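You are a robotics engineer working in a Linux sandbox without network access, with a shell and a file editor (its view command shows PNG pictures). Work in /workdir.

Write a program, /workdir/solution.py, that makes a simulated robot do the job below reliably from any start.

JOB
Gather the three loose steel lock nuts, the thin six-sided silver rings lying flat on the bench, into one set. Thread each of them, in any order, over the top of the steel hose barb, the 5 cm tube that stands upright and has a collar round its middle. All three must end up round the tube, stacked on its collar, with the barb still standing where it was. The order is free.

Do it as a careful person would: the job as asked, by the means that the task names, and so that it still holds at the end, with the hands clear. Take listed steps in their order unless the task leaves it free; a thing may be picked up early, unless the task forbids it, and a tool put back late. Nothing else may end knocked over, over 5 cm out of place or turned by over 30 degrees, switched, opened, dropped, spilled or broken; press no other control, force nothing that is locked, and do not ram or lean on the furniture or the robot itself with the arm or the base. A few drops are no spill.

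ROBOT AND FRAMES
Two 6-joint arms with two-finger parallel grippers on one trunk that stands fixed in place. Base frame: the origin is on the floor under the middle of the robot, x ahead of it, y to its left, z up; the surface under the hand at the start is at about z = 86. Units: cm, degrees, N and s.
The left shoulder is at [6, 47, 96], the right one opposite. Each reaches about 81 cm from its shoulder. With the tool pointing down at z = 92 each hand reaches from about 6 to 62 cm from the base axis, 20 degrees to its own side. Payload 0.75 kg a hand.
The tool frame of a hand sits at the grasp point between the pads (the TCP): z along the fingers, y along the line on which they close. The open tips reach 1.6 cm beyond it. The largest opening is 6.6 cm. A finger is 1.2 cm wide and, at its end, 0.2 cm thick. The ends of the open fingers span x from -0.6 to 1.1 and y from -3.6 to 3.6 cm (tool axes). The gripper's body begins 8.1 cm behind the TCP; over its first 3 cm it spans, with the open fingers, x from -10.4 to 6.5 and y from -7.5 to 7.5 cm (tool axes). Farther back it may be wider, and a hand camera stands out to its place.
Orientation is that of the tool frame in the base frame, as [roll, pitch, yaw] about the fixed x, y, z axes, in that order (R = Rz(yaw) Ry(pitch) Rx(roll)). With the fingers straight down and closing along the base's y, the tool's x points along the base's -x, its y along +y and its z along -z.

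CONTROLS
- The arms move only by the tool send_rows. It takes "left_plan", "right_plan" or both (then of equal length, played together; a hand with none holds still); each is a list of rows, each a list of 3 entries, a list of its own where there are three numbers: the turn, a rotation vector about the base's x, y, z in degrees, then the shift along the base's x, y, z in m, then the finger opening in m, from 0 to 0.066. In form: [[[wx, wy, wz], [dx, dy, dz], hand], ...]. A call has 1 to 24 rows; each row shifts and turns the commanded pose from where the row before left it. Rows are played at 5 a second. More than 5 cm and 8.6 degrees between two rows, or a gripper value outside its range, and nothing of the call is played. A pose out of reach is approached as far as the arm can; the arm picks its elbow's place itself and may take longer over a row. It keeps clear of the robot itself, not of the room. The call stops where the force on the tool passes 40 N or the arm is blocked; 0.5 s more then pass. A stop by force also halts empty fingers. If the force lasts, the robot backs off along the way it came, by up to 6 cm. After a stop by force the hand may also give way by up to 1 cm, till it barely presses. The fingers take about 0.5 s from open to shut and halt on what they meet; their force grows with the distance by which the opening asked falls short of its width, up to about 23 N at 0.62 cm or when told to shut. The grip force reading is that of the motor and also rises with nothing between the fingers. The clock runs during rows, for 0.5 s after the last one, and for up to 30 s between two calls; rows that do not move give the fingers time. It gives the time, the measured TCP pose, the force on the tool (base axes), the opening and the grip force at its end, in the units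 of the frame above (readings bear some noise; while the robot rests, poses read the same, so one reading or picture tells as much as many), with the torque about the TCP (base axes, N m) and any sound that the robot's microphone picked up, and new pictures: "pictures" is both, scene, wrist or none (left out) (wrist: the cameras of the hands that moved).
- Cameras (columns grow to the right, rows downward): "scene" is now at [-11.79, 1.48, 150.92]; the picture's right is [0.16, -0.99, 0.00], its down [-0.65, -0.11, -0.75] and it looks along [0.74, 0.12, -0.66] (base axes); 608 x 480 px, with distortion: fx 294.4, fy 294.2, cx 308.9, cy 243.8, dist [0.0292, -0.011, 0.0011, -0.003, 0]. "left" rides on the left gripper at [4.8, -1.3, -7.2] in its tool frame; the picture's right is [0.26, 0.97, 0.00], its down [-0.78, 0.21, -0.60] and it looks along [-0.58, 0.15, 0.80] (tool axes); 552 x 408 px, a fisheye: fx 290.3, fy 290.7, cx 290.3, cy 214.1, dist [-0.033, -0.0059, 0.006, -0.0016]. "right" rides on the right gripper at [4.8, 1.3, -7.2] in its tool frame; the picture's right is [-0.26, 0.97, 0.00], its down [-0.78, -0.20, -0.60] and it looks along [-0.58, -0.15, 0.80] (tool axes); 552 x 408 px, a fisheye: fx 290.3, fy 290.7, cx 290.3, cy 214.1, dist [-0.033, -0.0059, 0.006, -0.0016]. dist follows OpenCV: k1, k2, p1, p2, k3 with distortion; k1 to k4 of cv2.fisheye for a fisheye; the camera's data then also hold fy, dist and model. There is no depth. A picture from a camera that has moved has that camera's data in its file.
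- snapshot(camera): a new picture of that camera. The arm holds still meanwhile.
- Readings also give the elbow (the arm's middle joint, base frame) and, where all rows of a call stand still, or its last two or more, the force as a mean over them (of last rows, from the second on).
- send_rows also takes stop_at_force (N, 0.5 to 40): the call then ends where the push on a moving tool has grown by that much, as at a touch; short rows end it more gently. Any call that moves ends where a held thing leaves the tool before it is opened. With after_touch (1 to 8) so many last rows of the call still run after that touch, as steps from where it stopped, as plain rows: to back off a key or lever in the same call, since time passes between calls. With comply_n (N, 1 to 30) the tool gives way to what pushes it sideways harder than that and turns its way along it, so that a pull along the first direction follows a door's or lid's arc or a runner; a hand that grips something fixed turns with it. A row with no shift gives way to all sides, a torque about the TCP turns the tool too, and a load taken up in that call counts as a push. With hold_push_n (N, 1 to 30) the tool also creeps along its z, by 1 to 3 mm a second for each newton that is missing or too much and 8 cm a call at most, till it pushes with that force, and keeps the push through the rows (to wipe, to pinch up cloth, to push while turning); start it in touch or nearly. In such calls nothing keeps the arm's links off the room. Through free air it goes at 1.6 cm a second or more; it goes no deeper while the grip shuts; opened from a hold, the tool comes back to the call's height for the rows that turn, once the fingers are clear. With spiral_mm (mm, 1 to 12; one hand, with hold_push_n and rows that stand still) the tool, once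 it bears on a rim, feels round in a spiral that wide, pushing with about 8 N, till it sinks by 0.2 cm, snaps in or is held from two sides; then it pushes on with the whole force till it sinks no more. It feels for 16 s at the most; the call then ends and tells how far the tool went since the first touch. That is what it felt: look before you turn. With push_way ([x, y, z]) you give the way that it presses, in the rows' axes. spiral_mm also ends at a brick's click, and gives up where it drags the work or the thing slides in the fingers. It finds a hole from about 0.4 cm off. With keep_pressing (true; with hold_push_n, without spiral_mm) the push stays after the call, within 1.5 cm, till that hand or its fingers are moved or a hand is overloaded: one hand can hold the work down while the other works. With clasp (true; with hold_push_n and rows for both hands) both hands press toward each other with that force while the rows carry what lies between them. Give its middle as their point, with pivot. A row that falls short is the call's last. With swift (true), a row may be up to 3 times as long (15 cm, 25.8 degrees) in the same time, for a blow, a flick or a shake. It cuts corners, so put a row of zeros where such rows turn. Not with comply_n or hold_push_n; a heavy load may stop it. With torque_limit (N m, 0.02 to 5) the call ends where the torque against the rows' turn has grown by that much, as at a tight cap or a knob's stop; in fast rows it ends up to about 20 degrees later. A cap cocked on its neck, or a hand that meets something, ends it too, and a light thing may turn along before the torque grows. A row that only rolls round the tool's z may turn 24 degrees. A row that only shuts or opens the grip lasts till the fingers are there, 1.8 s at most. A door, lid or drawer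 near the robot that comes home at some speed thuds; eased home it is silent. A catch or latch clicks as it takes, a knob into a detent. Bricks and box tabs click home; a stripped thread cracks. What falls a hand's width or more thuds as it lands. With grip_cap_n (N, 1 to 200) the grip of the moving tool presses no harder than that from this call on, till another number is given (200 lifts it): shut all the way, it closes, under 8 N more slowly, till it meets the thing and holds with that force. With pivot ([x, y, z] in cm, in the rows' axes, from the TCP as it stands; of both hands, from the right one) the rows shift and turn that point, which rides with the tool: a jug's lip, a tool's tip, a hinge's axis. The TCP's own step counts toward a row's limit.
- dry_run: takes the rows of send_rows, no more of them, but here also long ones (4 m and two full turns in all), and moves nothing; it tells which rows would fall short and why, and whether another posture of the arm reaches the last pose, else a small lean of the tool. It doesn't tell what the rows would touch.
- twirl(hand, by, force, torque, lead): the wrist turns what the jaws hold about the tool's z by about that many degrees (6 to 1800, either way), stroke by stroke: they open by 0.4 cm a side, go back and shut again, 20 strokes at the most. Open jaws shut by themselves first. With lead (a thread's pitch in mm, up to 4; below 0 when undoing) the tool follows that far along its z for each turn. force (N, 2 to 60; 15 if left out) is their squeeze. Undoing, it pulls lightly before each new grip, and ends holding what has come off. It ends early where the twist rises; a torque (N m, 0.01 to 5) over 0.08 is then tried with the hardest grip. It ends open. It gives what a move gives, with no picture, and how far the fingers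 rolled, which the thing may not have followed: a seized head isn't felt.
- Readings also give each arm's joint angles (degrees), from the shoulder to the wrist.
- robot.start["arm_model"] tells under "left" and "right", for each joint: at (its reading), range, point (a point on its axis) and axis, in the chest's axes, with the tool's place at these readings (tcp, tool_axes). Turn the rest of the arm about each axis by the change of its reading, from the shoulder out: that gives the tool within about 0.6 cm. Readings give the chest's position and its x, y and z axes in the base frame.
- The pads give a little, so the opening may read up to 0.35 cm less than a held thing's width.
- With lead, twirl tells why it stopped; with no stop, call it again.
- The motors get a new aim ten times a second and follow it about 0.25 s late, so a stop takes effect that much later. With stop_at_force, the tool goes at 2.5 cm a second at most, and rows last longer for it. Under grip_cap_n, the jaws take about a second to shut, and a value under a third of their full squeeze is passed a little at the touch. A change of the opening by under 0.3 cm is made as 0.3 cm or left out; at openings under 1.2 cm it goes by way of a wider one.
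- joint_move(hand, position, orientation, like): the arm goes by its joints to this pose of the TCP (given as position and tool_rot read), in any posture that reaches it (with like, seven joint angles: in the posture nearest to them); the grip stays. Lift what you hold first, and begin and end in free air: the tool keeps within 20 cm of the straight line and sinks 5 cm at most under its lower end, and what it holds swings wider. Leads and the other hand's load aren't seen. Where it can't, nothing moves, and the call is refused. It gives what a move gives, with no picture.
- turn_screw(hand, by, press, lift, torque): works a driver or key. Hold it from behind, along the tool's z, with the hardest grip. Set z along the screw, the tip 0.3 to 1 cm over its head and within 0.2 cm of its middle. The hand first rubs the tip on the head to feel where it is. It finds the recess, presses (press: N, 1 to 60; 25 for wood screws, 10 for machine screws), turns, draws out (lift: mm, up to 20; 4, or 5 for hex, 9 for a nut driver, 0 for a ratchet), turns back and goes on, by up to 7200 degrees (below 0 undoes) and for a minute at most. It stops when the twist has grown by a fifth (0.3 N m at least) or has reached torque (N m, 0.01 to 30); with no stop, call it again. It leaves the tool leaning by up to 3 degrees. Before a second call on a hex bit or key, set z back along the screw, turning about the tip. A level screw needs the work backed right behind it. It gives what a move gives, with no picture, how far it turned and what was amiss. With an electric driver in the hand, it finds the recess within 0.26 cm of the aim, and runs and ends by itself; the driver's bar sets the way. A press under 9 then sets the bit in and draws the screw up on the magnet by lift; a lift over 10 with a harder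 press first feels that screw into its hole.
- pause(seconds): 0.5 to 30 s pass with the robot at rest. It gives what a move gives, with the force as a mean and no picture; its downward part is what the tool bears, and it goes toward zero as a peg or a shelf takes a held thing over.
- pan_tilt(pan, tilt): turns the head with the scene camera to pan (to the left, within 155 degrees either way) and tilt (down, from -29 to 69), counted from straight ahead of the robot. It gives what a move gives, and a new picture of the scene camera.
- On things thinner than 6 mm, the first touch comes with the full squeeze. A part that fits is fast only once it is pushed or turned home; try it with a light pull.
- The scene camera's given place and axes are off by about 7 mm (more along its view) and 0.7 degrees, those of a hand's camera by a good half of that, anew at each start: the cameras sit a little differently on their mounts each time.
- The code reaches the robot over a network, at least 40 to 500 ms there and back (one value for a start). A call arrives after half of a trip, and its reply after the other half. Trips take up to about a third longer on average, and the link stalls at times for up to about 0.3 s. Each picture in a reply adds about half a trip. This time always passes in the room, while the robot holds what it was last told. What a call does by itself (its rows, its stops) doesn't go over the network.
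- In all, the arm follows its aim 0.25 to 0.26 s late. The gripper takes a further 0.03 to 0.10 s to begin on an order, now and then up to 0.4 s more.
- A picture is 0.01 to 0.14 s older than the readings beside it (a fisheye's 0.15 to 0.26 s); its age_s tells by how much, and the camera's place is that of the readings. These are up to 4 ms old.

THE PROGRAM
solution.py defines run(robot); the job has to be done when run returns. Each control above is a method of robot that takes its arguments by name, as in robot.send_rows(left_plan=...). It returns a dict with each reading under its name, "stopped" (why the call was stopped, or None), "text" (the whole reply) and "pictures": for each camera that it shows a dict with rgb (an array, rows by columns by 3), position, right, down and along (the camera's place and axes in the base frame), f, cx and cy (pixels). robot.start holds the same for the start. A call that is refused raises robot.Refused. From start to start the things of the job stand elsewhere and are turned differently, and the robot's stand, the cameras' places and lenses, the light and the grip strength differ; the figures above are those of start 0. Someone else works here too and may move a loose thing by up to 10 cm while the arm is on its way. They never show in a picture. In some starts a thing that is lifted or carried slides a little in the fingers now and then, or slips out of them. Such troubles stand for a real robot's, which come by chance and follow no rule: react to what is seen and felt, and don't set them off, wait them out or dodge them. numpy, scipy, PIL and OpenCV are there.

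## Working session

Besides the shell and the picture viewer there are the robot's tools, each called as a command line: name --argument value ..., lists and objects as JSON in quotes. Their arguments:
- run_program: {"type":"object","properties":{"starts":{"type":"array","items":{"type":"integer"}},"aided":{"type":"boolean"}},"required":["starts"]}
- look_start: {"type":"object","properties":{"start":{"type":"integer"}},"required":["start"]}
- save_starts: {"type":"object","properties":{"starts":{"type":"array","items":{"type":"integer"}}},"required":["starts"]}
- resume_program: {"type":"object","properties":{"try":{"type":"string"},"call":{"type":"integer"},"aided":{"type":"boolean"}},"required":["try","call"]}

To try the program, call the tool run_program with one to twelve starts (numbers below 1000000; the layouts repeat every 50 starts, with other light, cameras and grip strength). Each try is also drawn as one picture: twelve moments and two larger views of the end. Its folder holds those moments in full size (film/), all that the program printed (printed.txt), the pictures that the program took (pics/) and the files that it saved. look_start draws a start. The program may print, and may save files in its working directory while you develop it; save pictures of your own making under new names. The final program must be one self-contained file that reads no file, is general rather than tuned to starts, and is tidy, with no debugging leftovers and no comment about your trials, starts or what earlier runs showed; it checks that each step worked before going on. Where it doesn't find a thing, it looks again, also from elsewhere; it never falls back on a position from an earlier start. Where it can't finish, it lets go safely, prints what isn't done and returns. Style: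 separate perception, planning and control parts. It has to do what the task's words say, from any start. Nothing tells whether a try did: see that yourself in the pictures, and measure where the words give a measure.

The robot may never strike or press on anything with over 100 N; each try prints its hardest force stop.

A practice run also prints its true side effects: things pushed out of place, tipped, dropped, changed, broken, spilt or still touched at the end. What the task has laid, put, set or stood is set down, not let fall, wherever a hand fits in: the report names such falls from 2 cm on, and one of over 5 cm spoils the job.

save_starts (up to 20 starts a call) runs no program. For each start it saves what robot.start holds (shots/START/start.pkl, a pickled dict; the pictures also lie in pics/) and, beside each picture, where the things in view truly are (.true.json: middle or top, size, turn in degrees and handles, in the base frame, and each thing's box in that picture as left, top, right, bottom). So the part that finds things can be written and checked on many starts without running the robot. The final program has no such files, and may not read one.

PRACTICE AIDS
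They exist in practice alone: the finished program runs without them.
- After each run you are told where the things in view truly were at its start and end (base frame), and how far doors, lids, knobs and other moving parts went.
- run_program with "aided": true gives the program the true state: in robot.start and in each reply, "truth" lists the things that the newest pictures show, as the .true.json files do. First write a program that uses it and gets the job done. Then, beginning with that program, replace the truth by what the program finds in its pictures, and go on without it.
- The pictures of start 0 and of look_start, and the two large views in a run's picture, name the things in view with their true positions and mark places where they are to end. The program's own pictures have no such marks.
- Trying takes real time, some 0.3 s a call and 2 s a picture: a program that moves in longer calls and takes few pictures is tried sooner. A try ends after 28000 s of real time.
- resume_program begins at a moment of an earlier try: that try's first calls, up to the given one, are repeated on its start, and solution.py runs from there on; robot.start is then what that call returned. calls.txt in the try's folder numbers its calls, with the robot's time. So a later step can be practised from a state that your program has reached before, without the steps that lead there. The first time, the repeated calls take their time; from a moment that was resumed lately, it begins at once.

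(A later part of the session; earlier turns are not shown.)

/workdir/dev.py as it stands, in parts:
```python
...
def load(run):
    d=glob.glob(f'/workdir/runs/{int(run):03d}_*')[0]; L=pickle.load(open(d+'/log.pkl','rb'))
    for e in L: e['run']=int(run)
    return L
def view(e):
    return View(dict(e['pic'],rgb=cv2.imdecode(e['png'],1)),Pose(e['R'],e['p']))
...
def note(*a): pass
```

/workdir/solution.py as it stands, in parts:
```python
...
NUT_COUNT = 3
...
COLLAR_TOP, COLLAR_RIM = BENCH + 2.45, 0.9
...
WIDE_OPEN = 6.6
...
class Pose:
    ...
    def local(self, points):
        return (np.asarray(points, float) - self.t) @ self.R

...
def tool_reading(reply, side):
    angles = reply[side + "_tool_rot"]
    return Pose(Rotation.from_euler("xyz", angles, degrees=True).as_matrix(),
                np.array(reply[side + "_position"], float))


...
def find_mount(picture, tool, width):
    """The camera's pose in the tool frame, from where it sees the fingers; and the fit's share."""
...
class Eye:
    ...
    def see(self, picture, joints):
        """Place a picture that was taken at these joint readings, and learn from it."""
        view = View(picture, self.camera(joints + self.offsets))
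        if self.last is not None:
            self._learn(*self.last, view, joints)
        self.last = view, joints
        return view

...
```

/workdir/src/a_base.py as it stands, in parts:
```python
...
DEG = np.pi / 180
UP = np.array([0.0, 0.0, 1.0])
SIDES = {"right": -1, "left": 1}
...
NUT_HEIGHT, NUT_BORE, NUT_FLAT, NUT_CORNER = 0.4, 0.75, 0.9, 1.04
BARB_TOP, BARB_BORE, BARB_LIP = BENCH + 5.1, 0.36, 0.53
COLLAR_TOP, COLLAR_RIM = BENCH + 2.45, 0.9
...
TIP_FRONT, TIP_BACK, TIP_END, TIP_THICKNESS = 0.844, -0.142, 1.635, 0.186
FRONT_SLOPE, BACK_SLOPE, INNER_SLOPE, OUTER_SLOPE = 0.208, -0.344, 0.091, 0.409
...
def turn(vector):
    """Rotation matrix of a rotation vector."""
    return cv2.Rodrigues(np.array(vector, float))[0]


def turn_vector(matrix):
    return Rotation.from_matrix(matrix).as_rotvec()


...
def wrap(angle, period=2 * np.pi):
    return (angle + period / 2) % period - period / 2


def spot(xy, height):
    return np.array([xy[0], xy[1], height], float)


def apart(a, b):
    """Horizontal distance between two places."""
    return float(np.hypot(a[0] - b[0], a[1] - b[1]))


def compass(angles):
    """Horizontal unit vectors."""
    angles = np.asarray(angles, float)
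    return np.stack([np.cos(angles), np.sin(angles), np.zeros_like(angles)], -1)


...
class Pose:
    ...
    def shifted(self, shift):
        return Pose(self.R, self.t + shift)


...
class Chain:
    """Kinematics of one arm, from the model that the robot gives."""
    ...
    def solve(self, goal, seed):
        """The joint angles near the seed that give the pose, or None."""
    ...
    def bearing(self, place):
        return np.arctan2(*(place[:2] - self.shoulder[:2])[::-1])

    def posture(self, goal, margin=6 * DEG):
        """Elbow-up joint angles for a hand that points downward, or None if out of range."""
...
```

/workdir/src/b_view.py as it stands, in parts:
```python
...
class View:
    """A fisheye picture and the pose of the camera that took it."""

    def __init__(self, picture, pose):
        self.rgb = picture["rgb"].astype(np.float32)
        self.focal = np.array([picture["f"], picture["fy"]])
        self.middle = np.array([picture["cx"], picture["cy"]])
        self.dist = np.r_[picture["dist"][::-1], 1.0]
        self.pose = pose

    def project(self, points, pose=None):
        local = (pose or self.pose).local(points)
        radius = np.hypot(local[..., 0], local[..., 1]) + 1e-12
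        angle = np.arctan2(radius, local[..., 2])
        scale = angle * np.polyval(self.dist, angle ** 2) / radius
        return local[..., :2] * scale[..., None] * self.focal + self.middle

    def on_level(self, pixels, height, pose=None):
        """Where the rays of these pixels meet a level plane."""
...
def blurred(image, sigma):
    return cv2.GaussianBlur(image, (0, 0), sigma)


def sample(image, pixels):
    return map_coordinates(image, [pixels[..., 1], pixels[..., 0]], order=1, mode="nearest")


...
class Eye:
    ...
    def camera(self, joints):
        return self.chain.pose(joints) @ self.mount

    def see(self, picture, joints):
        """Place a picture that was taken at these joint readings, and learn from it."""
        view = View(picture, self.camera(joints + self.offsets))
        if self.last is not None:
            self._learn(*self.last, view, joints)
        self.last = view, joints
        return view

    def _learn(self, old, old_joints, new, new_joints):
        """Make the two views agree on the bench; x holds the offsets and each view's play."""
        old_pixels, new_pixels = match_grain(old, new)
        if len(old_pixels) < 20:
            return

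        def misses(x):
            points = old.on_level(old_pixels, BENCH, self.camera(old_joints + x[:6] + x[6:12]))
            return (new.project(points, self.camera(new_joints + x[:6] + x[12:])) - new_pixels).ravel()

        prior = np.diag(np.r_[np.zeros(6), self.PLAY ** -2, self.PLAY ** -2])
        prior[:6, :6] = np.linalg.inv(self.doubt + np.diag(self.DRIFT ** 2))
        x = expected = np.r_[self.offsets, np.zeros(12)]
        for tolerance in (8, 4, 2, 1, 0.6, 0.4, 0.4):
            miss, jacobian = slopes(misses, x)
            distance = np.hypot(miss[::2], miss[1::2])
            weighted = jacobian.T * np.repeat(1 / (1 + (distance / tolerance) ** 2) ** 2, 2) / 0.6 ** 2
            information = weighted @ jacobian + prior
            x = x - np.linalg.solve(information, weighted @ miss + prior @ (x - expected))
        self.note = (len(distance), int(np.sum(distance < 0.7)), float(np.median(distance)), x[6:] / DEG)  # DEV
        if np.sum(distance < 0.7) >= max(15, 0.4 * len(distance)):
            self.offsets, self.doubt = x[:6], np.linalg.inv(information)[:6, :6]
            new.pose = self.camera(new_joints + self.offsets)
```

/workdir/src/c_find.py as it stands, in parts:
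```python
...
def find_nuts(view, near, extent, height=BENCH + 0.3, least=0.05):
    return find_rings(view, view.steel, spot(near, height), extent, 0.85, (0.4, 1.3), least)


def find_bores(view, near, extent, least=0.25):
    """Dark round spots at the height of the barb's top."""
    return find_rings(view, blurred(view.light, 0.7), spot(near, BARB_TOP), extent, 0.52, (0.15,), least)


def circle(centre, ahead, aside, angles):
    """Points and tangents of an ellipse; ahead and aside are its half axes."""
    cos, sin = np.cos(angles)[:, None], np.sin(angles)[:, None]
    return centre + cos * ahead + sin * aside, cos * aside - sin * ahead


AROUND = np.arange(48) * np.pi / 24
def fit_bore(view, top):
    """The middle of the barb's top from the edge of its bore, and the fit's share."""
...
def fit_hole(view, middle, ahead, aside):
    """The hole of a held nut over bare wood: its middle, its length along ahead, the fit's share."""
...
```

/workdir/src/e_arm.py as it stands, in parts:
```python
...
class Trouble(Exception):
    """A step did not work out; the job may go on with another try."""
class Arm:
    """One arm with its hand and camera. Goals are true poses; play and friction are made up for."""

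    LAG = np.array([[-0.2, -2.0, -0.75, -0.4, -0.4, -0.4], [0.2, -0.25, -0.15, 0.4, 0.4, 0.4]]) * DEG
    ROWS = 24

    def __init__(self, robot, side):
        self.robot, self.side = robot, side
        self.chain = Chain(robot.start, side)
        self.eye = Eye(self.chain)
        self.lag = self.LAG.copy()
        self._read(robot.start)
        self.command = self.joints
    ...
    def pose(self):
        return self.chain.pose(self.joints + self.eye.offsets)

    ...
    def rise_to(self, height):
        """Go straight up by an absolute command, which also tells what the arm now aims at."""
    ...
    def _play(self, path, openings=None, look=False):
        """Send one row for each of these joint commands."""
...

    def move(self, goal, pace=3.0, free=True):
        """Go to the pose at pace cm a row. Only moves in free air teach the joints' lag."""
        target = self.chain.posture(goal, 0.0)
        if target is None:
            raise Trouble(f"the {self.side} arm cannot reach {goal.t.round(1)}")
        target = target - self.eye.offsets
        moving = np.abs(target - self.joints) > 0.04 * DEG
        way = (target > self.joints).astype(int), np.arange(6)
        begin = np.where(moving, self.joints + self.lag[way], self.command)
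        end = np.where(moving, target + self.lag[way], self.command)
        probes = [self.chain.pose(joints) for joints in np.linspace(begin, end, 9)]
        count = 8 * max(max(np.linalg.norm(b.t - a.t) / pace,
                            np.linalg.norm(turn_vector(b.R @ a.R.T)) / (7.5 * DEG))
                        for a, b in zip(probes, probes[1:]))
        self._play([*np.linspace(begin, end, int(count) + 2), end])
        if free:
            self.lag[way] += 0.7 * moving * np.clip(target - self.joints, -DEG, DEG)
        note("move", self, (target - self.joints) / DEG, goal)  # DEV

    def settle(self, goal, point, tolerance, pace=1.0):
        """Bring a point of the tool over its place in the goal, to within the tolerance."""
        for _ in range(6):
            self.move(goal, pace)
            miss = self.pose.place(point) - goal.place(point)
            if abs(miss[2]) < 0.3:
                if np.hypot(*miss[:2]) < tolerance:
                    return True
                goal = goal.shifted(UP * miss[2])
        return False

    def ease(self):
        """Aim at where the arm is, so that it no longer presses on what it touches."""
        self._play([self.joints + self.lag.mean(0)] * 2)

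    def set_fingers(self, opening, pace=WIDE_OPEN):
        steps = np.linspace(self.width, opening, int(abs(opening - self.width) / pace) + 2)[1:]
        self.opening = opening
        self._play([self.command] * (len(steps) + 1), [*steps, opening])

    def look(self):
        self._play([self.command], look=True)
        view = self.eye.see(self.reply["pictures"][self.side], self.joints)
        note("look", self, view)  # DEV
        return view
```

View /workdir/v/a.png

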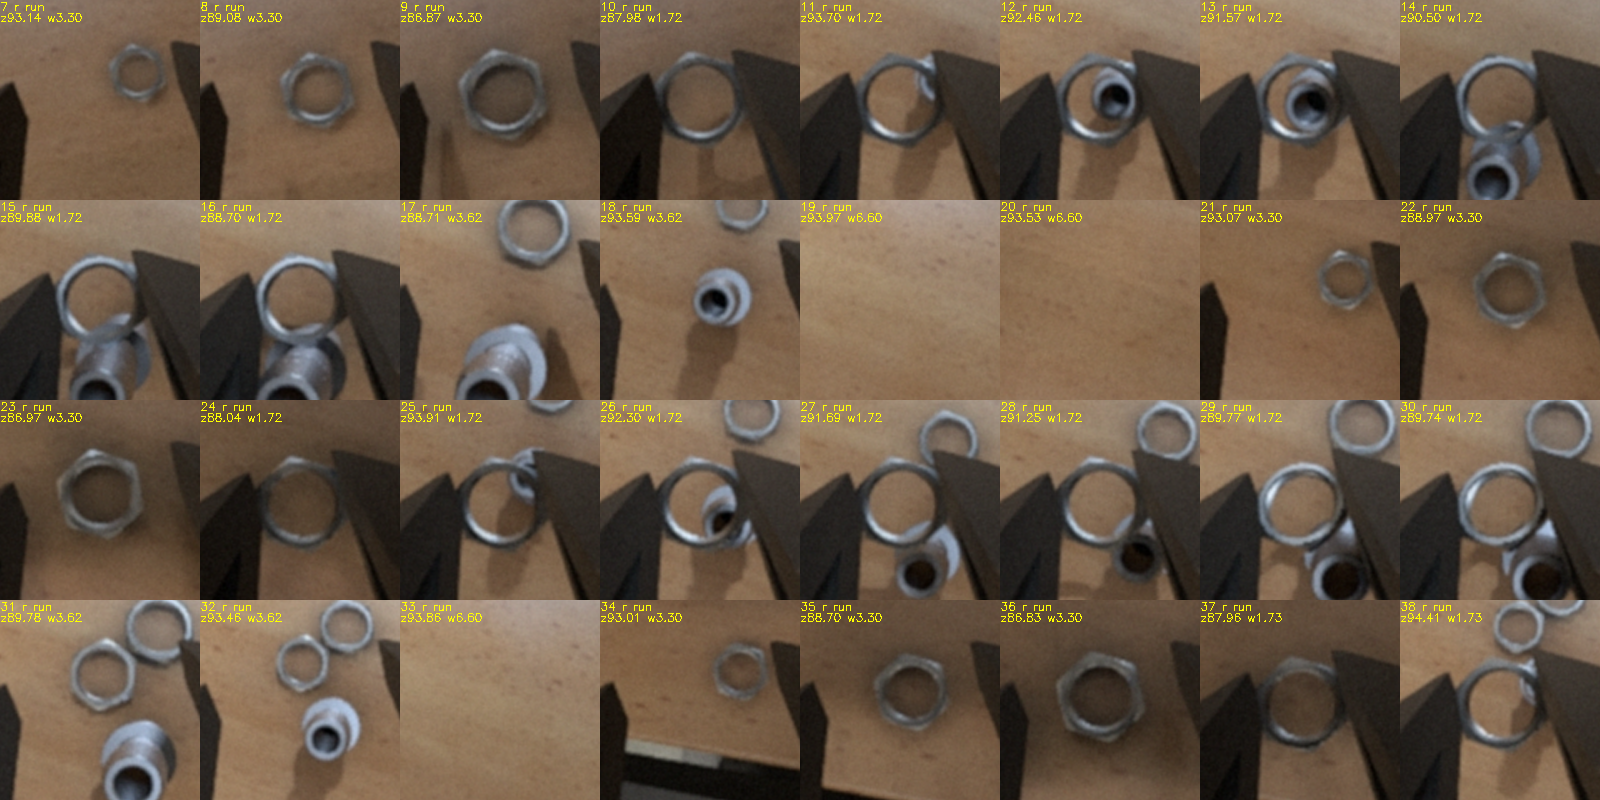

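```bash
cd /workdir; cat > lay4.py <<'E'
import numpy as np, json, glob, collections
names=collections.defaultdict(list)
for i in range(30):
    T={}
    for f in glob.glob(f'shots/{i}/pics/*.true.json'):
        for t in json.load(open(f))['things']:
            if 'centre' in t: T[(t['name'],tuple(t['centre']))]=t
    nuts=[np.array(t['centre']) for t in T.values() if t['name']=='steel lock nut']
    for t in T.values():
        if t['name'] in('steel lock nut','steel hose barb'): continue
        c=np.array(t['centre']); r=max(t['size'][:2])/2
        names[t['name']].append((i,*c[:2],t.get('foot_top_z',[0,0])[1],r,min(np.hypot(*(n-c)[:2]) for n in nuts)-r))
for n,L in sorted(names.items(),key=lambda e:-max(x[3] for x in e[1])):
    A=np.array(L); k=np.argmin(np.hypot(A[:,1]-30,A[:,2]*.7))
    print(f"{n:34s} n{len(L):3d} top {A[:,3].max():.1f} x {A[:,1].min():.0f}..{A[:,1].max():.0f} |y| {abs(A[:,2]).min():.0f}..{abs(A[:,2]).max():.0f} r {A[:,4].max():.1f} gap {A[:,5].min():.1f} nearest",A[k,:3])
E
python lay4.py
cat > t4.py <<'E'
from dev import *
def yaw(v,p,img,r=(.93,1.0)):
    A=np.arange(72)*np.pi/36
    s=np.mean([sample(img,v.project(p+rr*compass(A))) for rr in r],0)
    h=np.mean(s*np.exp(6j*A)); return np.degrees(np.angle(h))/6,abs(h)
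for run in(8,9):
  for k,e in enumerate(load(run)):
    v=view(e)
    for t in e['truth']:
        if t['name']!='steel lock nut' or t['centre'][2]>86.5 or t['tilt']>5: continue
        if apart(t['centre'],v.pose.t)>.6*(v.pose.t[2]-86): continue
        R=find_nuts(v,t['centre'],1.8)
        if not R: continue
        p=R[0][0]
        print(run,k,f"h {v.pose.t[2]-86:.0f} d {apart(p,v.pose.t):.1f} s {R[0][1]:.2f}",*[f"| {wrap(y-t['yaw'],60):5.1f} {a:.3f}" for y,a in(yaw(v,p,v.steel),yaw(v,p,v.blueness),yaw(v,spot(p,86.2),v.blueness))])
E
python t4.py
```

```text
8 1 h 19 d 8.3 s 0.28 |   0.4 0.043 |   0.2 0.029 |   0.5 0.028
8 2 h 19 d 8.7 s 0.24 |   0.0 0.042 |   0.0 0.029 |   0.3 0.027
8 2 h 19 d 4.9 s 0.29 |  -1.3 0.050 |  -2.0 0.036 |  -1.6 0.036
8 3 h 13 d 6.2 s 0.32 |   0.7 0.053 |  -0.1 0.028 |  -0.0 0.028
8 3 h 13 d 1.3 s 0.32 |  -0.4 0.056 |  -1.3 0.043 |  -1.2 0.042
8 4 h 11 d 6.1 s 0.38 |   0.8 0.055 |   0.0 0.027 |   0.1 0.029
8 4 h 11 d 1.3 s 0.33 |  -0.9 0.057 |  -0.6 0.036 |  -0.3 0.034
8 5 h 10 d 1.3 s 0.28 |   0.6 0.071 |   0.9 0.044 |   1.2 0.041
8 6 h 12 d 6.0 s 0.34 |  -0.6 0.053 |  -0.8 0.026 |  -0.6 0.029
8 7 h 13 d 6.0 s 0.32 |  -0.0 0.047 |   0.0 0.027 |  -0.0 0.027
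8 7 h 13 d 1.2 s 0.31 |   0.1 0.066 |   0.1 0.051 |   0.2 0.049
8 8 h 11 d 6.2 s 0.38 |   0.6 0.056 |  -0.0 0.027 |  -0.1 0.028
8 8 h 11 d 1.4 s 0.33 |  -0.6 0.068 |  -0.8 0.042 |  -0.6 0.041
8 9 h 10 d 1.3 s 0.29 |   0.9 0.073 |   1.1 0.048 |   1.3 0.044
8 10 h 12 d 6.2 s 0.36 |   0.2 0.057 |  -0.3 0.026 |   0.0 0.028
8 11 h 13 d 6.2 s 0.33 |  -0.1 0.051 |  -0.4 0.027 |  -0.5 0.028
8 11 h 13 d 1.4 s 0.32 |  -0.0 0.062 |  -0.3 0.042 |  -0.2 0.040
8 12 h 11 d 6.3 s 0.39 |  -0.3 0.056 |  -0.1 0.029 |   0.2 0.032
8 12 h 11 d 1.3 s 0.35 |  -0.1 0.066 |  -0.5 0.041 |  -0.4 0.039
8 13 h 10 d 1.3 s 0.29 |   0.3 0.072 |   0.3 0.047 |   0.7 0.044
8 14 h 12 d 6.4 s 0.37 |  -0.4 0.052 |  -0.6 0.027 |  -0.4 0.029
8 15 h 13 d 6.3 s 0.33 |   0.4 0.046 |   0.2 0.023 |  -0.0 0.024
8 15 h 13 d 1.2 s 0.31 |  -1.2 0.059 |  -0.9 0.049 |  -0.7 0.047
8 16 h 11 d 1.3 s 0.36 |  -0.7 0.064 |  -0.3 0.039 |  -0.2 0.037
8 17 h 10 d 1.3 s 0.27 |  -0.4 0.066 |   0.1 0.040 |   0.5 0.037
8 18 h 12 d 6.5 s 0.37 |   0.6 0.043 |   0.5 0.019 |   0.5 0.021
8 19 h 13 d 6.5 s 0.34 |   0.2 0.048 |  -0.4 0.022 |  -0.6 0.023
8 19 h 13 d 1.3 s 0.30 |  -0.4 0.070 |  -1.0 0.050 |  -0.9 0.050
8 20 h 11 d 1.3 s 0.35 |  -1.5 0.076 |  -0.9 0.046 |  -0.7 0.044
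8 21 h 10 d 1.3 s 0.29 |  -1.5 0.075 |  -1.3 0.043 |  -1.0 0.040
8 22 h 12 d 6.6 s 0.37 |   0.7 0.046 |   0.2 0.023 |   0.1 0.027
8 23 h 13 d 6.6 s 0.34 |   0.4 0.044 |  -0.4 0.022 |  -0.6 0.023
8 23 h 13 d 1.3 s 0.31 |  -1.1 0.066 |  -1.7 0.048 |  -1.6 0.047
8 24 h 11 d 1.3 s 0.35 |  -1.3 0.074 |  -1.4 0.046 |  -1.2 0.044
8 25 h 10 d 1.3 s 0.29 |   0.7 0.072 |   0.4 0.044 |   0.6 0.041
8 26 h 12 d 6.7 s 0.37 |   0.6 0.047 |  -0.7 0.022 |   0.1 0.025
8 27 h 13 d 6.7 s 0.34 |   0.4 0.045 |   0.2 0.023 |  -0.1 0.025
8 27 h 13 d 1.4 s 0.31 |  -1.5 0.071 |  -0.9 0.048 |  -0.8 0.047
8 28 h 11 d 1.2 s 0.34 |  -0.1 0.063 |  -0.4 0.041 |  -0.3 0.039
8 29 h 10 d 1.3 s 0.28 |  -0.0 0.071 |   0.7 0.038 |   1.3 0.035
8 30 h 12 d 6.5 s 0.36 |   0.6 0.043 |   0.2 0.020 |   0.1 0.023
9 1 h 21 d 11.8 s 0.24 |   0.7 0.050 |   0.4 0.031 |   0.3 0.031
9 2 h 21 d 8.0 s 0.18 |   1.7 0.018 |   5.3 0.007 |   4.4 0.008
9 2 h 21 d 3.9 s 0.31 |  -0.1 0.042 |  -0.5 0.031 |  -0.3 0.030
9 3 h 21 d 3.8 s 0.17 |   0.7 0.032 |   0.5 0.029 |   0.8 0.029
9 3 h 21 d 7.4 s 0.30 |  -3.1 0.027 |  -2.2 0.019 |  -2.4 0.019
9 7 h 17 d 0.8 s 0.20 |   0.4 0.041 |   0.6 0.033 |   0.7 0.033
9 8 h 13 d 1.2 s 0.23 |  -0.0 0.058 |  -0.1 0.049 |  -0.0 0.048
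9 9 h 11 d 1.3 s 0.26 |  -1.4 0.047 |  -0.1 0.034 |  -0.0 0.033
9 20 h 18 d 7.8 s 0.41 |  -5.6 0.015 |  -3.0 0.012 |  -3.1 0.014
9 21 h 17 d 0.6 s 0.28 |  -0.4 0.061 |  -0.6 0.042 |  -0.6 0.041
9 22 h 13 d 1.3 s 0.30 |  -0.4 0.060 |  -0.8 0.046 |  -0.7 0.044
9 23 h 11 d 1.4 s 0.35 |  -1.5 0.065 |  -1.8 0.041 |  -1.7 0.039
9 34 h 17 d 0.7 s 0.27 |   1.0 0.044 |   0.7 0.034 |   0.7 0.034
9 35 h 13 d 1.3 s 0.26 |  -0.1 0.058 |  -0.2 0.043 |  -0.1 0.042
9 36 h 11 d 1.3 s 0.31 |  -0.4 0.072 |  -0.3 0.043 |  -0.3 0.042Traceback (most recent call last):
  File "/workdir/lay4.py", line 11, in <module>
    c=np.array(t['centre']); r=max(t['size'][:2])/2
                                   ~^^^^^^^^
KeyError: 'size'
```

```bash
cd /workdir; sed -i "s/if 'centre' in t:/if 'centre' in t and 'size' in t:/" lay4.py; python lay4.py
```

```text
measuring jug                      n  1 top 100.5 x 34..34 |y| 86..86 r 8.7 gap 61.6 nearest [28.  34.  86.5]
steel cam spindle                  n  2 top 90.0 x 64..70 |y| 3..7 r 1.8 gap 26.6 nearest [19.  64.5  7.3]
threaded brass nipple              n 32 top 88.2 x 53..62 |y| 2..55 r 0.8 gap 10.6 nearest [ 9.  57.1  2.3]
green tray for passed parts        n 25 top 88.2 x 52..58 |y| 22..32 r 5.5 gap 11.8 nearest [  9.   52.5 -22.5]
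red tray for rejects               n  1 top 88.2 x 66..66 |y| 28..28 r 5.5 gap 37.4 nearest [ 11.   65.5 -27.5]
brass nozzle                       n 79 top 87.9 x 55..66 |y| 2..35 r 0.8 gap 13.6 nearest [  9.   54.8 -19.1]
parts scale                        n  9 top 87.8 x 58..62 |y| 32..42 r 11.0 gap 10.7 nearest [ 3.  57.5 36.5]
steel tray for unwashed parts      n  3 top 87.8 x 54..54 |y| 52..62 r 6.0 gap 29.2 nearest [28.  54.5 51.5]
grey counting tray                 n  2 top 87.8 x 71..71 |y| 28..28 r 4.5 gap 23.8 nearest [19.  71.  27.5]
nickel pipe union                  n 25 top 87.6 x 59..64 |y| 0..10 r 0.8 gap 8.4 nearest [10.  58.8 -0.4]
threaded nickel sleeve             n 16 top 87.5 x 60..65 |y| 0..5 r 0.6 gap 14.1 nearest [ 3.  60.3  0.2]
drip tray                          n  1 top 87.5 x 52..52 |y| 75..75 r 12.5 gap 45.6 nearest [28.  52.5 75. ]
slotted brass collet               n  2 top 87.3 x 64..70 |y| 1..4 r 0.7 gap 21.1 nearest [21.  64.5 -3.6]
brass fork contact                 n 24 top 87.2 x 58..62 |y| 2..12 r 0.7 gap 7.3 nearest [10.  57.5  1.8]
knurled brass screw                n  5 top 87.2 x 64..68 |y| 1..11 r 0.6 gap 13.3 nearest [ 2.  63.5  5.8]
bronze bush                        n 22 top 87.0 x 53..58 |y| 1..6 r 0.6 gap 8.2 nearest [ 3.  53.3  1. ]
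white plastic roller               n 30 top 87.0 x 57..62 |y| 0..5 r 1.1 gap 8.5 nearest [ 2.  57.4  0.3]
white flanged bearing              n 21 top 86.8 x 56..61 |y| 2..8 r 0.6 gap 8.9 nearest [10.  55.9 -2.1]
blue plastic cradle                n 30 top 86.7 x 54..59 |y| 2..7 r 1.4 gap 7.5 nearest [ 2.  54.4 -1.6]
```

```bash
cd /workdir; cat >> src/c_find.py <<'E'
@dataclass(eq=False)
class Nut:
    """A loose nut: the middle of its underside, the direction of a corner, how plainly it showed."""
    place: np.ndarray
    yaw: float
    score: float
    corners: float
    failures: int = 0


def footprint(view, height):
    """The middle and radius of the part of a level that the camera sees steeply enough."""
    return view.pose.t, 0.85 * (view.pose.t[2] - height)


def loose_nuts(view, barb):
    """The nuts on the bench in this view; rings that the barb covers are left out."""
    nuts = []
    for place, score in find_nuts(view, *footprint(view, BENCH)):
        pixel = view.project(place)
        if min(apart(view.on_level(pixel, z), barb) for z in np.linspace(BENCH, BARB_TOP, 12)) < 1.0:
            continue
        rim = sample(view.steel, view.project(place + 0.97 * compass(AROUND)))
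        wave = np.mean(rim * np.exp(6j * AROUND))
        nuts.append(Nut(spot(place, BENCH), np.angle(wave) / 6, score, abs(wave)))
    return nuts


def find_barb(views):
    """The dark spot on which most views agree at the height of the barb's top, or None."""
    found = [(index, place, score) for index, view in enumerate(views)
             for place, score in find_bores(view, *footprint(view, BARB_TOP))]
    best, most = None, 1.1
    for _, place, _ in found:
        group = [entry for entry in found if apart(entry[1], place) < 0.5]
        cameras = [views[index].pose.t for index, _, _ in group]
        total = sum(score for _, _, score in group)
        if total > most and max(apart(camera, cameras[0]) for camera in cameras) > 4:
            best, most = max(group, key=lambda entry: entry[2])[1], total
    note("barb votes", best, most, [(i, *p[:2].round(1).tolist(), round(s, 2)) for i, p, s in found])  # DEV
    return best


def hold_likeness(before, after, middle, ahead, aside):
    """How alike two views show the rim of a held nut that the first one has at this place."""
    rim = np.vstack([circle(middle, r * ahead, r * aside, AROUND)[0] for r in np.arange(0.74, 0.92, 0.03)])
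    pixels = before.project(rim)
    return float(np.corrcoef([sample(blurred(view.light, 0.7), pixels) for view in (before, after)])[0, 1])


class Bench:
    """What is known of the things. The arms' frames differ a little, so each has its own barb."""

    def __init__(self):
        self.barbs = {}
        self.nuts = []

    def barb(self, side):
        return self.barbs.get(side, next(iter(self.barbs.values()), None))

    def place_barb(self, side, top):
        self.barbs = {other: place for other, place in self.barbs.items() if apart(place, top) < 3}
        self.barbs[side] = top

    def add(self, nuts):
        for nut in nuts:
            twins = [other for other in self.nuts if apart(other.place, nut.place) < 1.7]
            nut.score = max(other.score for other in [nut, *twins])
            nut.failures = max(other.failures for other in [nut, *twins])
            self.nuts = [other for other in self.nuts if other not in twins] + [nut]

    def forget(self, place, radius):
        self.nuts = [nut for nut in self.nuts if apart(nut.place, place) > radius]


E
cat > src/d_plan.py <<'E'
# ------------------------------------------------------------------------------------ planning

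LEAN, FAR_LEAN = 27 * DEG, 33 * DEG
LEAN_COSTS = {LEAN: 0.0, FAR_LEAN: 2.0, 13 * DEG: 8.0, 0.0: 9.0}
TIP = np.array([0.0, 0.0, TIP_END])
GRIP_OPEN = 3.3
TRAVEL_HEIGHT, SURVEY_HEIGHT = BARB_TOP + 3.2, BENCH + 11.0


@dataclass
class Stance:
    """The way that a hand faces, and how far it leans back from the upright."""
    heading: float
    lean: float = LEAN

    @property
    def ahead(self):
        return compass(self.heading)

    @property
    def forward(self):
        """The level way ahead in the tool frame."""
        return np.array([np.cos(self.lean), 0.0, np.sin(self.lean)])

    @property
    def seat(self):
        """The middle of a well held nut's underside in the tool frame."""
        return TIP + (TIP_BACK, 0, 0) + np.interp(self.lean, [0, LEAN], [0.49, 0.15]) * self.forward

    def over(self, place, point=None):
        """The pose that has a point of the tool, or else its seat, at this place."""
        R = turn(UP * self.heading) @ turn([0, -self.lean, 0]) @ np.diag([1.0, -1.0, -1.0])
        return Pose(R, place - R @ (self.seat if point is None else point))


def hand_hull():
    """Points on the fingers, as far open as they are near things, and on the gripper's body."""
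    depth, across, outward = np.meshgrid(np.arange(0, 9.7, 0.25), np.linspace(0, 1, 9), np.linspace(0, 1, 4))
    x = across * (TIP_FRONT + FRONT_SLOPE * depth) + (1 - across) * (TIP_BACK + BACK_SLOPE * depth)
    y = outward * (GRIP_OPEN / 2 + TIP_THICKNESS + OUTER_SLOPE * depth) + (1 - outward) * NUT_FLAT
    finger = np.stack([x, y, TIP_END - depth], -1).reshape(-1, 3)
    body = np.meshgrid(np.linspace(-10.4, 6.5, 20), np.linspace(-7.5, 7.5, 18), np.linspace(-8.1, -14.1, 7))
    return np.vstack([finger, finger * (1, -1, 1), np.stack(body, -1).reshape(-1, 3)])


HULL = hand_hull()


def clearance(pose, barb, nuts):
    """The least gap between the things and a hand that comes straight down to this pose."""
    points = pose.place(HULL)
    gaps = []
    for top, radius in [(barb, COLLAR_RIM)] + [(nut.place + UP * NUT_HEIGHT, NUT_CORNER) for nut in nuts]:
        low = points[points[:, 2] < top[2] + 0.8]
        gaps.append(np.linalg.norm(low[:, :2] - top[:2], axis=1).min(initial=np.inf) - radius)
    return min(gaps)


def within_reach(chain, pose):
    """The pose, drawn toward the shoulder as far as it needs to be."""
    while chain.slack(pose) < 1.0:
        pose = pose.shifted(-0.25 * compass(chain.bearing(pose.place(chain.wrist))))
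    return pose


def best_stance(arm, place, stances, barb=None, nuts=()):
    """The merit and the stance that suits best at a place; the stance is None if none will do."""
    best = -np.inf, None
    for stance in stances:
        pose = stance.over(place)
        joints, slack = arm.chain.posture(pose), arm.chain.slack(pose)
        gap = np.inf if barb is None else clearance(pose, barb, nuts)
        if joints is not None and slack > 1.0 and gap > 0.15:
            merit = (min(slack, 7.0) + 10 * min(gap, 1.0) - LEAN_COSTS[stance.lean]
                     - 0.4 * abs(joints[5] - arm.joints[5]))
            best = max(best, (merit, stance), key=lambda entry: entry[0])
    return best


def outward(arm, place):
    """A stance that reaches far, with the hand's roll on the side where it is now."""
    return Stance(arm.chain.bearing(place) + np.copysign(30 * DEG, arm.joints[5]))


def plan_grip(arm, nut, bench):
    stances = [Stance(nut.yaw + k * 60 * DEG, lean) for k in range(6) for lean in LEAN_COSTS]
    others = [other for other in bench.nuts if apart(other.place, nut.place) > 1.7]
    return best_stance(arm, nut.place, stances, bench.barb(arm.side), others)


def plan_threading(arm, lean, bench):
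    """The stance in which this arm threads a nut that it holds at this lean, or None."""
    if lean < LEAN:
        return None
    top = bench.barb(arm.side)
    stances = [Stance(arm.chain.bearing(top) + swing * DEG, lean) for swing in (-32, -26, 26, 32)]
    return best_stance(arm, top + UP, stances)[1]


def choose_threaders(arms, bench):
    """The arms that reach the barb with ease, or else the one that reaches it best."""
    slacks = {arm: arm.chain.slack(outward(arm, bench.barb(arm.side)).over(bench.barb(arm.side) + UP))
              for arm in arms}
    return [arm for arm in arms if slacks[arm] >= min(3.5, max(slacks.values()))]


def choose_arm(arms, active, nut, bench):
    """The arm to pick this nut up: one that can thread it too, if there is a good grip for it."""
    threaders = choose_threaders(arms, bench)
    return max(arms, key=lambda arm: plan_grip(arm, nut, bench)[0] + 4.0 * (arm in threaders) + (arm is active))


def plan_rest(arm, lean, arms, bench):
    """A free place, and the stance there, where this arm can leave a nut for a threading arm."""
    barb, threaders = bench.barb(arm.side), choose_threaders(arms, bench)

    def cost(place):
        reach = max(apart(place, arm.chain.shoulder),
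                    min(apart(place, other.chain.shoulder) for other in threaders))
        return max(reach, 54.0) + 0.05 * apart(place, arm.pose.t)

    for place in sorted((spot((x, y), BENCH) for x in range(26, 46, 2) for y in range(-20, 21, 2)), key=cost):
        if apart(place, barb) > 8 and all(apart(place, nut.place) > 6 for nut in bench.nuts):
            stances = [Stance(arm.chain.bearing(place) + swing * DEG, lean) for swing in (-60, -30, 30, 60)]
            stance = best_stance(arm, place, stances, barb, bench.nuts)[1]
            if stance and clearance(stance.over(place), barb, bench.nuts) > 2.5:
                return place, stance
    return None


def survey_stations(side):
    """Where an arm looks first; the short steps at the outset serve its calibration."""
    return [spot((x, y * SIDES[side]), SURVEY_HEIGHT)
            for x, y in [(35, 22), (35, 17), (30, 17), (23, 21), (23, 5), (35, 4), (47, 5), (47, 21)]]


def search_stations(near, attempt):
    """Places to look from for a thing that is missing: a grid that each attempt lays anew."""
    x0, y0 = [(0, 0), (5, 6), (-3, 3)][attempt % 3]
    grid = [spot((x + x0, y + y0), SURVEY_HEIGHT - 2 * (attempt % 2))
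            for x in (22, 32, 42, 52) for y in range(-42, 43, 12)]
    return sorted(grid, key=lambda place: apart(place, near) + 10 * (place[1] * near[1] < 0))


E
python - <<'E'
import re
s=open('/workdir/src/e_arm.py').read()
s=s.replace('''    LAG = np.array([[-0.2, -2.0, -0.75, -0.4, -0.4, -0.4], [0.2, -0.25, -0.15, 0.4, 0.4, 0.4]]) * DEG
''','''    # How far a joint rests short of its command after going down and after going up in angle,
    # and how much of a miss is learnt for the way that it went and for the other way.
    LAG = np.array([[-0.16, -2.2, -0.57, -0.2, -0.25, -0.2], [0.16, -0.3, -0.27, 0.1, 0.05, 0.1]]) * DEG
    GAINS = np.array([[0.6, 0.7, 0.4, 0.4, 0.4, 0.4], [0.2, 0.0, 0.35, 0.35, 0.35, 0.35]])
''')
a=s.index('    def move('); b=s.index('    def settle(')
s=s[:a]+'''    def _level_path(self, begin, end, count):
        """Joint commands from one posture to another that keep the fingertips on an even slope."""
        heights = np.linspace(*(self.chain.pose(joints).place(TIP)[2] for joints in (begin, end)), count)
        path = []
        for joints, height in zip(np.linspace(begin, end, count), heights):
            pose = self.chain.pose(joints)
            lifted = self.chain.solve(pose.shifted(UP * (height - pose.place(TIP)[2])), joints)
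            path.append(joints if lifted is None else lifted)
        return path

    def move(self, goal, pace=3.0, free=True):
        """Go to the pose at pace cm a row. Only moves in free air teach the joints' lag."""
        target = self.chain.posture(goal, 0.0)
        if target is None:
            raise Trouble(f"the {self.side} arm cannot reach {goal.t.round(1)}")
        target = target - self.eye.offsets
        moving = np.abs(target - self.joints) > 0.04 * DEG
        way, each = (target > self.joints).astype(int), np.arange(6)
        begin = np.where(moving, self.joints + self.lag[way, each], self.command)
        end = np.where(moving, target + self.lag[way, each], self.command)
        probes = [self.chain.pose(joints) for joints in np.linspace(begin, end, 9)]
        count = 8 * max(max(np.linalg.norm(b.t - a.t) / pace,
                            np.linalg.norm(turn_vector(b.R @ a.R.T)) / (7.0 * DEG))
                        for a, b in zip(probes, probes[1:]))
        self._play([*self._level_path(begin, end, int(count) + 2), end])
        if free:
            miss = moving * np.clip(target - self.joints, -DEG, DEG)
            self.lag[way, each] += self.GAINS[0] * miss
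            self.lag[1 - way, each] += self.GAINS[1] * miss
        note("move", self, (target - self.joints) / DEG, goal)  # DEV

    def rise(self, pace=1.0):
        """Go up until the hand is clear of everything on the bench."""
        lacking = TRAVEL_HEIGHT - self.pose.place(TIP)[2]
        if lacking > 1.0:
            self.move(within_reach(self.chain, self.pose.shifted(UP * lacking)), pace)

    def travel(self, goal):
        """Cross to the pose, or to above it where it lies low."""
        self.rise()
        self.move(within_reach(self.chain, goal.shifted(UP * max(0.0, TRAVEL_HEIGHT - goal.place(TIP)[2]))))

'''+s[b:]
open('/workdir/src/e_arm.py','w').write(s)
s=open('/workdir/src/b_view.py').read()
s=s.replace('''        view = View(picture, self.camera(joints + self.offsets))
        if self.last is not None:
            self._learn(*self.last, view, joints)
        self.last = view, joints
        return view

    def _learn(self, old, old_joints, new, new_joints):''','''        view = View(picture, self.camera(joints + self.offsets), joints)
        if self.last is not None:
            self._learn(self.last, view)
        self.last = view
        return view

    def place_anew(self, view):
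        """Give an earlier view the benefit of what has been learnt since."""
        view.pose = self.camera(view.joints + self.offsets)

    def _learn(self, old, new):''').replace('old_joints','old.joints').replace('new_joints','new.joints').replace('''            new.pose = self.camera(new.joints + self.offsets)''','''            self.place_anew(new)''')
s=s.replace('''    def __init__(self, picture, pose):''','''    def __init__(self, picture, pose, joints=None):''').replace('''        self.pose = pose

    def project''','''        self.pose, self.joints = pose, joints

    def project''')
open('/workdir/src/b_view.py','w').write(s)
E
python - <<'E'
import sys; sys.path.insert(0,'/workdir')
import os; os.chdir('/workdir')
from dev import *
st=pickle.load(open('shots/0/start.pkl','rb'))
for side in SIDES:
    c=Chain(st,side); print(np.degrees(c.limits), c.wrist)
    p=np.array([35,0,90.])
    for sw in(-32,-26,-20,20,26,32):
        j=c.posture(Stance(c.bearing(p)+sw*DEG).over(p),0); print(side,sw,None if j is None else j/DEG)
E
```

```text
[[-175. -104.    2. -175. -105. -175.]
 [ 175.   70.  178.  175.  126.  175.]] [ -0.01  -0.   -19.98]
right -32 [  64.66   27.41   83.23  -21.73   49.64 -130.4 ]
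right -26 [  63.63   26.33   85.03  -18.96   46.67 -138.32]
right -20 [  62.5    25.46   86.48  -15.51   44.15 -146.97]
right 20 [ 54.13  25.46  86.49  15.51  44.14 146.89]
right 26 [ 53.    26.32  85.05  18.96  46.65 138.24]
right 32 [ 51.97  27.4   83.25  21.73  49.62 130.31]
[[-175. -104.    2. -175. -105. -175.]
 [ 175.   70.  178.  175.  126.  175.]] [ -0.01  -0.   -19.98]
left -32 [ 51.97  27.44  83.21  21.74  49.63 130.31]
left -26 [ 53.    26.36  85.01  18.96  46.66 138.24]
left -20 [ 54.13  25.49  86.46  15.52  44.15 146.89]
left 20 [  62.5    25.49   86.45  -15.51   44.15 -146.98]
left 26 [  63.63   26.36   85.01  -18.96   46.67 -138.33]
left 32 [  64.66   27.44   83.21  -21.73   49.64 -130.4 ]
```

```bash
cd /workdir; sed -i 's/for swing in (-32, -26, 26, 32)/for swing in (-25, -15, 15, 25)/; s/np.copysign(30 \* DEG, arm.joints\[5\])/np.copysign(25 * DEG, arm.joints[5])/' src/d_plan.py
cat > src/f_job.py <<'E'
class Job:
    """The steps of the job. Each checks its outcome and raises Trouble if that is not as meant."""

    TRIES = 24

    def __init__(self, robot):
        self.arms = [Arm(robot, side) for side in SIDES]
        self.arm = self.arms[0]
        self.bench = Bench()
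        self.threaded = 0
        self.held = None
        self.missed_at = np.array([35.0, 0.0, BENCH])
        self.searches = 0

    def run(self):
        for arm in self.arms:
            arm.rise_to(BENCH + 20)
        for arm in self.arms:
            self.park(arm)
        self.survey()
        for _ in range(self.TRIES):
            try:
                self.free_hand()
                if self.threaded == NUT_COUNT:
                    break
                self.next_nut()
            except Trouble as trouble:
                print("Trying again:", trouble)
        self.free_hand()
        self.park(self.arm)
        print(f"{self.threaded} of {NUT_COUNT} nuts are on the barb.")

    def park(self, arm):
        place = np.array([27.0, 36.0 * SIDES[arm.side], BENCH + 16])
        arm.travel(outward(arm, place).over(place))

    def use(self, arm):
        """Only one arm works over the bench at a time."""
        if arm is not self.arm:
            self.park(self.arm)
            self.arm = arm

    def look_from(self, place):
        self.arm.travel(outward(self.arm, place).over(place))
        return self.arm.look()

    def survey(self):
        views = {}
        for arm in self.arms:
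            self.use(arm)
            views[arm] = [self.look_from(place) for place in survey_stations(arm.side)]
            for view in views[arm]:
                arm.eye.place_anew(view)
            top = find_barb(views[arm])
            if top is not None:
                self.bench.place_barb(arm.side, top)
        if not self.bench.barbs:
            self.search_barb(self.missed_at)
        for arm in self.arms:
            for view in views[arm]:
                self.bench.add(loose_nuts(view, self.bench.barb(arm.side)))
        note("map", self.bench.barbs, [(n.place[:2].round(1).tolist(), round(n.score, 2), round(n.corners, 3)) for n in self.bench.nuts])  # DEV

    def search(self, near):
        """Give views of the whole bench one by one, the nearest to a place first."""
        self.searches += 1
        for place in search_stations(near, self.searches):
            self.use(min(self.arms, key=lambda arm: apart(place, arm.chain.shoulder) - 8 * (arm is self.arm)))
            self.arm.set_fingers(WIDE_OPEN)
            yield self.look_from(place)

    def search_barb(self, near):
        views = {arm: [] for arm in self.arms}
        for view in self.search(near):
            views[self.arm].append(view)
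            top = find_barb(views[self.arm][-4:])
            if top is not None:
                return self.bench.place_barb(self.arm.side, top)
        raise Trouble("the barb is not to be seen")

    def search_nut(self):
        for view in self.search(self.missed_at):
            self.bench.add(loose_nuts(view, self.bench.barb(self.arm.side)))
            if any(nut.score > 0.1 for nut in self.bench.nuts):
                return
        if not self.bench.nuts:
            raise Trouble("no further nut is to be seen")

    def next_nut(self):
        """Take a nut to the barb, or else to a place from which it can be taken there."""
        if not any(nut.score > 0.1 for nut in self.bench.nuts):
            self.search_nut()
        nut = max(self.bench.nuts, key=lambda nut: min(nut.score, 0.2) - 0.04 * nut.failures
                  - 0.0002 * apart(nut.place, self.arm.chain.shoulder))
        nut.failures += 1
        self.use(choose_arm(self.arms, self.arm, nut, self.bench))
        self.pick(nut)
        stance = plan_threading(self.arm, self.held.lean, self.bench)
        if stance and self.arm in choose_threaders(self.arms, self.bench):
            self.thread(stance)

    def sight(self, place, radius):
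        """Look at the nut that should lie here, and take in what else the picture shows."""
        view, side = self.arm.look(), self.arm.side
        for top, _ in find_bores(view, self.bench.barb(side), 2.5, least=0.7)[:1]:
            self.bench.place_barb(side, top)
        seen = loose_nuts(view, self.bench.barb(side))
        note("seen", [(n.place[:2].round(2).tolist(), round(n.score, 2), round(n.corners, 3), round(n.yaw / DEG)) for n in seen])  # DEV
        self.bench.add(seen)
        near = [nut for nut in seen if apart(nut.place, place) < radius and nut.corners > 0.015]
        if not near:
            self.bench.forget(place, 1.7)
            self.missed_at = place
            raise Trouble("no nut lies where one was expected")
        return max(near, key=lambda nut: nut.score - 0.1 * apart(nut.place, place))

    def pick(self, nut):
        arm = self.arm
        arm.set_fingers(WIDE_OPEN)
        stance = plan_grip(arm, nut, self.bench)[1] or outward(arm, nut.place)
        arm.travel(stance.over(nut.place))
        nut = self.sight(nut.place, 3.0)
        stance = plan_grip(arm, nut, self.bench)[1]
        if stance is None:
            raise Trouble("there is no room to grip the nut")
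        note("grip", stance.heading / DEG, stance.lean / DEG, arm.chain.slack(stance.over(nut.place)), clearance(stance.over(nut.place), self.bench.barb(arm.side), []))  # DEV
        arm.set_fingers(GRIP_OPEN)
        arm.travel(stance.over(nut.place))
        for height in (3.5, 1.2):
            arm.move(within_reach(arm.chain, stance.over(nut.place + UP * height)), 1.0)
            nut = self.sight(nut.place, 0.8)
            twist = wrap(nut.yaw - stance.heading, 60 * DEG)
            if abs(twist) > 10 * DEG:
                raise Trouble("the nut has turned")
            stance.heading += 0.6 * twist
        arm.settle(stance.over(nut.place + UP * 0.8), stance.seat, 0.08)
        arm.move(stance.over(nut.place - UP * 0.2), 0.2, free=False)
        arm.ease()
        arm.set_fingers(NUT_FLAT, 0.45)
        arm.set_fingers(0.0, 0.45)
        self.missed_at = nut.place
        if abs(arm.width - 2 * NUT_FLAT + 0.05) > 0.13:
            raise Trouble("the fingers did not close on the nut's flats")
        self.held = stance
        self.bench.forget(nut.place, 1.7)
        arm.move(within_reach(arm.chain, stance.over(nut.place + UP * 2)), 0.5, free=False)
        self.check_hold()

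    def check_hold(self):
        if self.arm.width < NUT_FLAT:
            raise Trouble("the nut slipped out of the fingers")

    def measure_hold(self, view, stance):
        """The middle of the held nut's underside in the tool frame."""
        self.check_hold()
        pose, aside = self.arm.pose, compass(stance.heading + np.pi / 2)
        middle, wider, longer, share = fit_hole(view, pose.place(stance.seat) + UP * NUT_HEIGHT / 2, stance.ahead, aside)
        hole = pose.local(middle - UP * NUT_HEIGHT / 2)
        note("hold", (hole - stance.seat) @ stance.forward, hole[1], wider, longer, share)  # DEV
        if share < 0.55 or longer < -0.09:
            raise Trouble("the nut does not lie level in the fingers")
        return hole

    def sight_barb(self, view, radius):
        found = find_bores(view, self.bench.barb(self.arm.side), radius, least=0.45)
        if not found:
            self.barb_missing = True
            raise Trouble("the barb does not stand where it was expected")
        top, share = fit_bore(view, found[0][0])
        note("barb", found[0], top, share)  # DEV
        self.bench.place_barb(self.arm.side, top if share > 0.6 else found[0][0])
        return self.bench.barb(self.arm.side)

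    def thread(self, stance):
        arm = self.arm
        arm.travel(stance.over(self.bench.barb(arm.side) - 4 * stance.ahead))
        top = self.sight_barb(arm.look(), 3.5)
        for _ in range(4):
            arm.move(stance.over(top - 2.7 * stance.ahead + UP * 1.3), 1.0)
            before = arm.look()
            top, hole = self.sight_barb(before, 0.8), self.measure_hold(before, stance)
            rim = arm.pose.place(hole) + UP * NUT_HEIGHT, stance.ahead, compass(stance.heading + np.pi / 2)
            arm.settle(stance.over(top + UP * 0.9, hole), hole, 0.1)
            likeness = hold_likeness(before, arm.look(), *rim)
            note("likeness", likeness)  # DEV
            if likeness > 0.7 and self.enter(stance, top, hole):
                return self.seat(stance, top, hole)
        raise Trouble("the nut does not go over the barb")

    def enter(self, stance, top, hole):
        """Lower the nut over the barb's top. True if the top then shows inside the nut, above it."""
        arm = self.arm
        if not arm.settle(stance.over(top + UP * 0.4, hole), hole, 0.08, 0.3):
            return False
        arm.move(stance.over(top - UP * 0.2, hole), 0.2, free=False)
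        arm.move(stance.over(top - UP * 0.8, hole), 0.2, free=False)
        view, nut = arm.look(), arm.pose.place(hole)
        found = find_bores(view, nut, 0.9)
        note("enter", nut - top, [(p - nut, s) for p, s in found])  # DEV
        if arm.width > NUT_FLAT and nut[2] < top[2] - 0.45 and found and apart(found[0][0], nut) < 0.45:
            return True
        arm.move(stance.over(top + UP * 1.3, hole), 0.4)
        return False

    def seat(self, stance, top, hole):
        """Lead the nut down the tube, leave it on the stack, and see that all stands as it should."""
        arm = self.arm
        stack = spot(top, COLLAR_TOP + self.threaded * NUT_HEIGHT + 0.25)
        self.held = None
        self.threaded += 1
        arm.move(stance.over((stack + arm.pose.place(hole)) / 2, hole), 0.2, free=False)
        arm.move(stance.over(stack, hole), 0.2, free=False)
        arm.look()  # DEV
        arm.set_fingers(GRIP_OPEN, 0.45)
        arm.move(stance.over(top + UP * 1.3, hole), 0.6)
        arm.travel(stance.over(top - 4 * stance.ahead))
        view = arm.look()
        self.sight_barb(view, 1.5)
        self.bench.add(loose_nuts(view, top))

    def free_hand(self):
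        """Set down what the hand still holds, open it and lift it."""
        arm = self.arm
        if self.held and arm.width > NUT_FLAT:
            self.put_down()
        elif self.held:
            self.missed_at = spot(arm.pose.t, BENCH)
        self.held = None
        if arm.opening < GRIP_OPEN:
            arm.set_fingers(GRIP_OPEN, 0.45)
        arm.rise()

    def put_down(self):
        arm = self.arm
        place, stance = plan_rest(arm, self.held.lean, self.arms, self.bench)
        arm.travel(stance.over(place))
        arm.move(stance.over(place + UP * 2.5), 1.5)
        arm.move(stance.over(place + UP * 0.8), 0.5)
        arm.move(stance.over(place - UP * 0.1), 0.2, free=False)
        arm.ease()
        self.check_hold()
        arm.set_fingers(GRIP_OPEN, 0.45)
        self.held = None
        self.bench.add([Nut(place, stance.heading, 0.3, 0.0)])
        arm.move(stance.over(place + UP * 2.5), 0.6, free=False)
        self.sight(place, 1.5)


def run(robot):
    Job(robot).run()
E
python - <<'E'
s=open('/workdir/src/e_arm.py').read()
s=s.replace('''        view = self.eye.see(self.reply["pictures"][self.side], self.joints)
''','''        picture = self.reply["pictures"][self.side]
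        if self.eye.mount is None:
            self.eye.mount, share = find_mount(picture, tool_reading(self.reply, self.side), self.width)
            note("mount", share)  # DEV
        view = self.eye.see(picture, self.joints)
''')
open('/workdir/src/e_arm.py','w').write(s)
E
cat > build.sh <<'E'
cd /workdir
if [ "$1" = final ]; then cat src/[a-y]_*.py | grep -v '# DEV$' > solution.py; else cat src/[a-y]_*.py src/z_dev.py > solution.py; fi
python -m py_compile solution.py
E
sh build.sh; python -m pyflakes solution.py 2>&1 | head
```

```text
python3.13: No module named pyflakes
```

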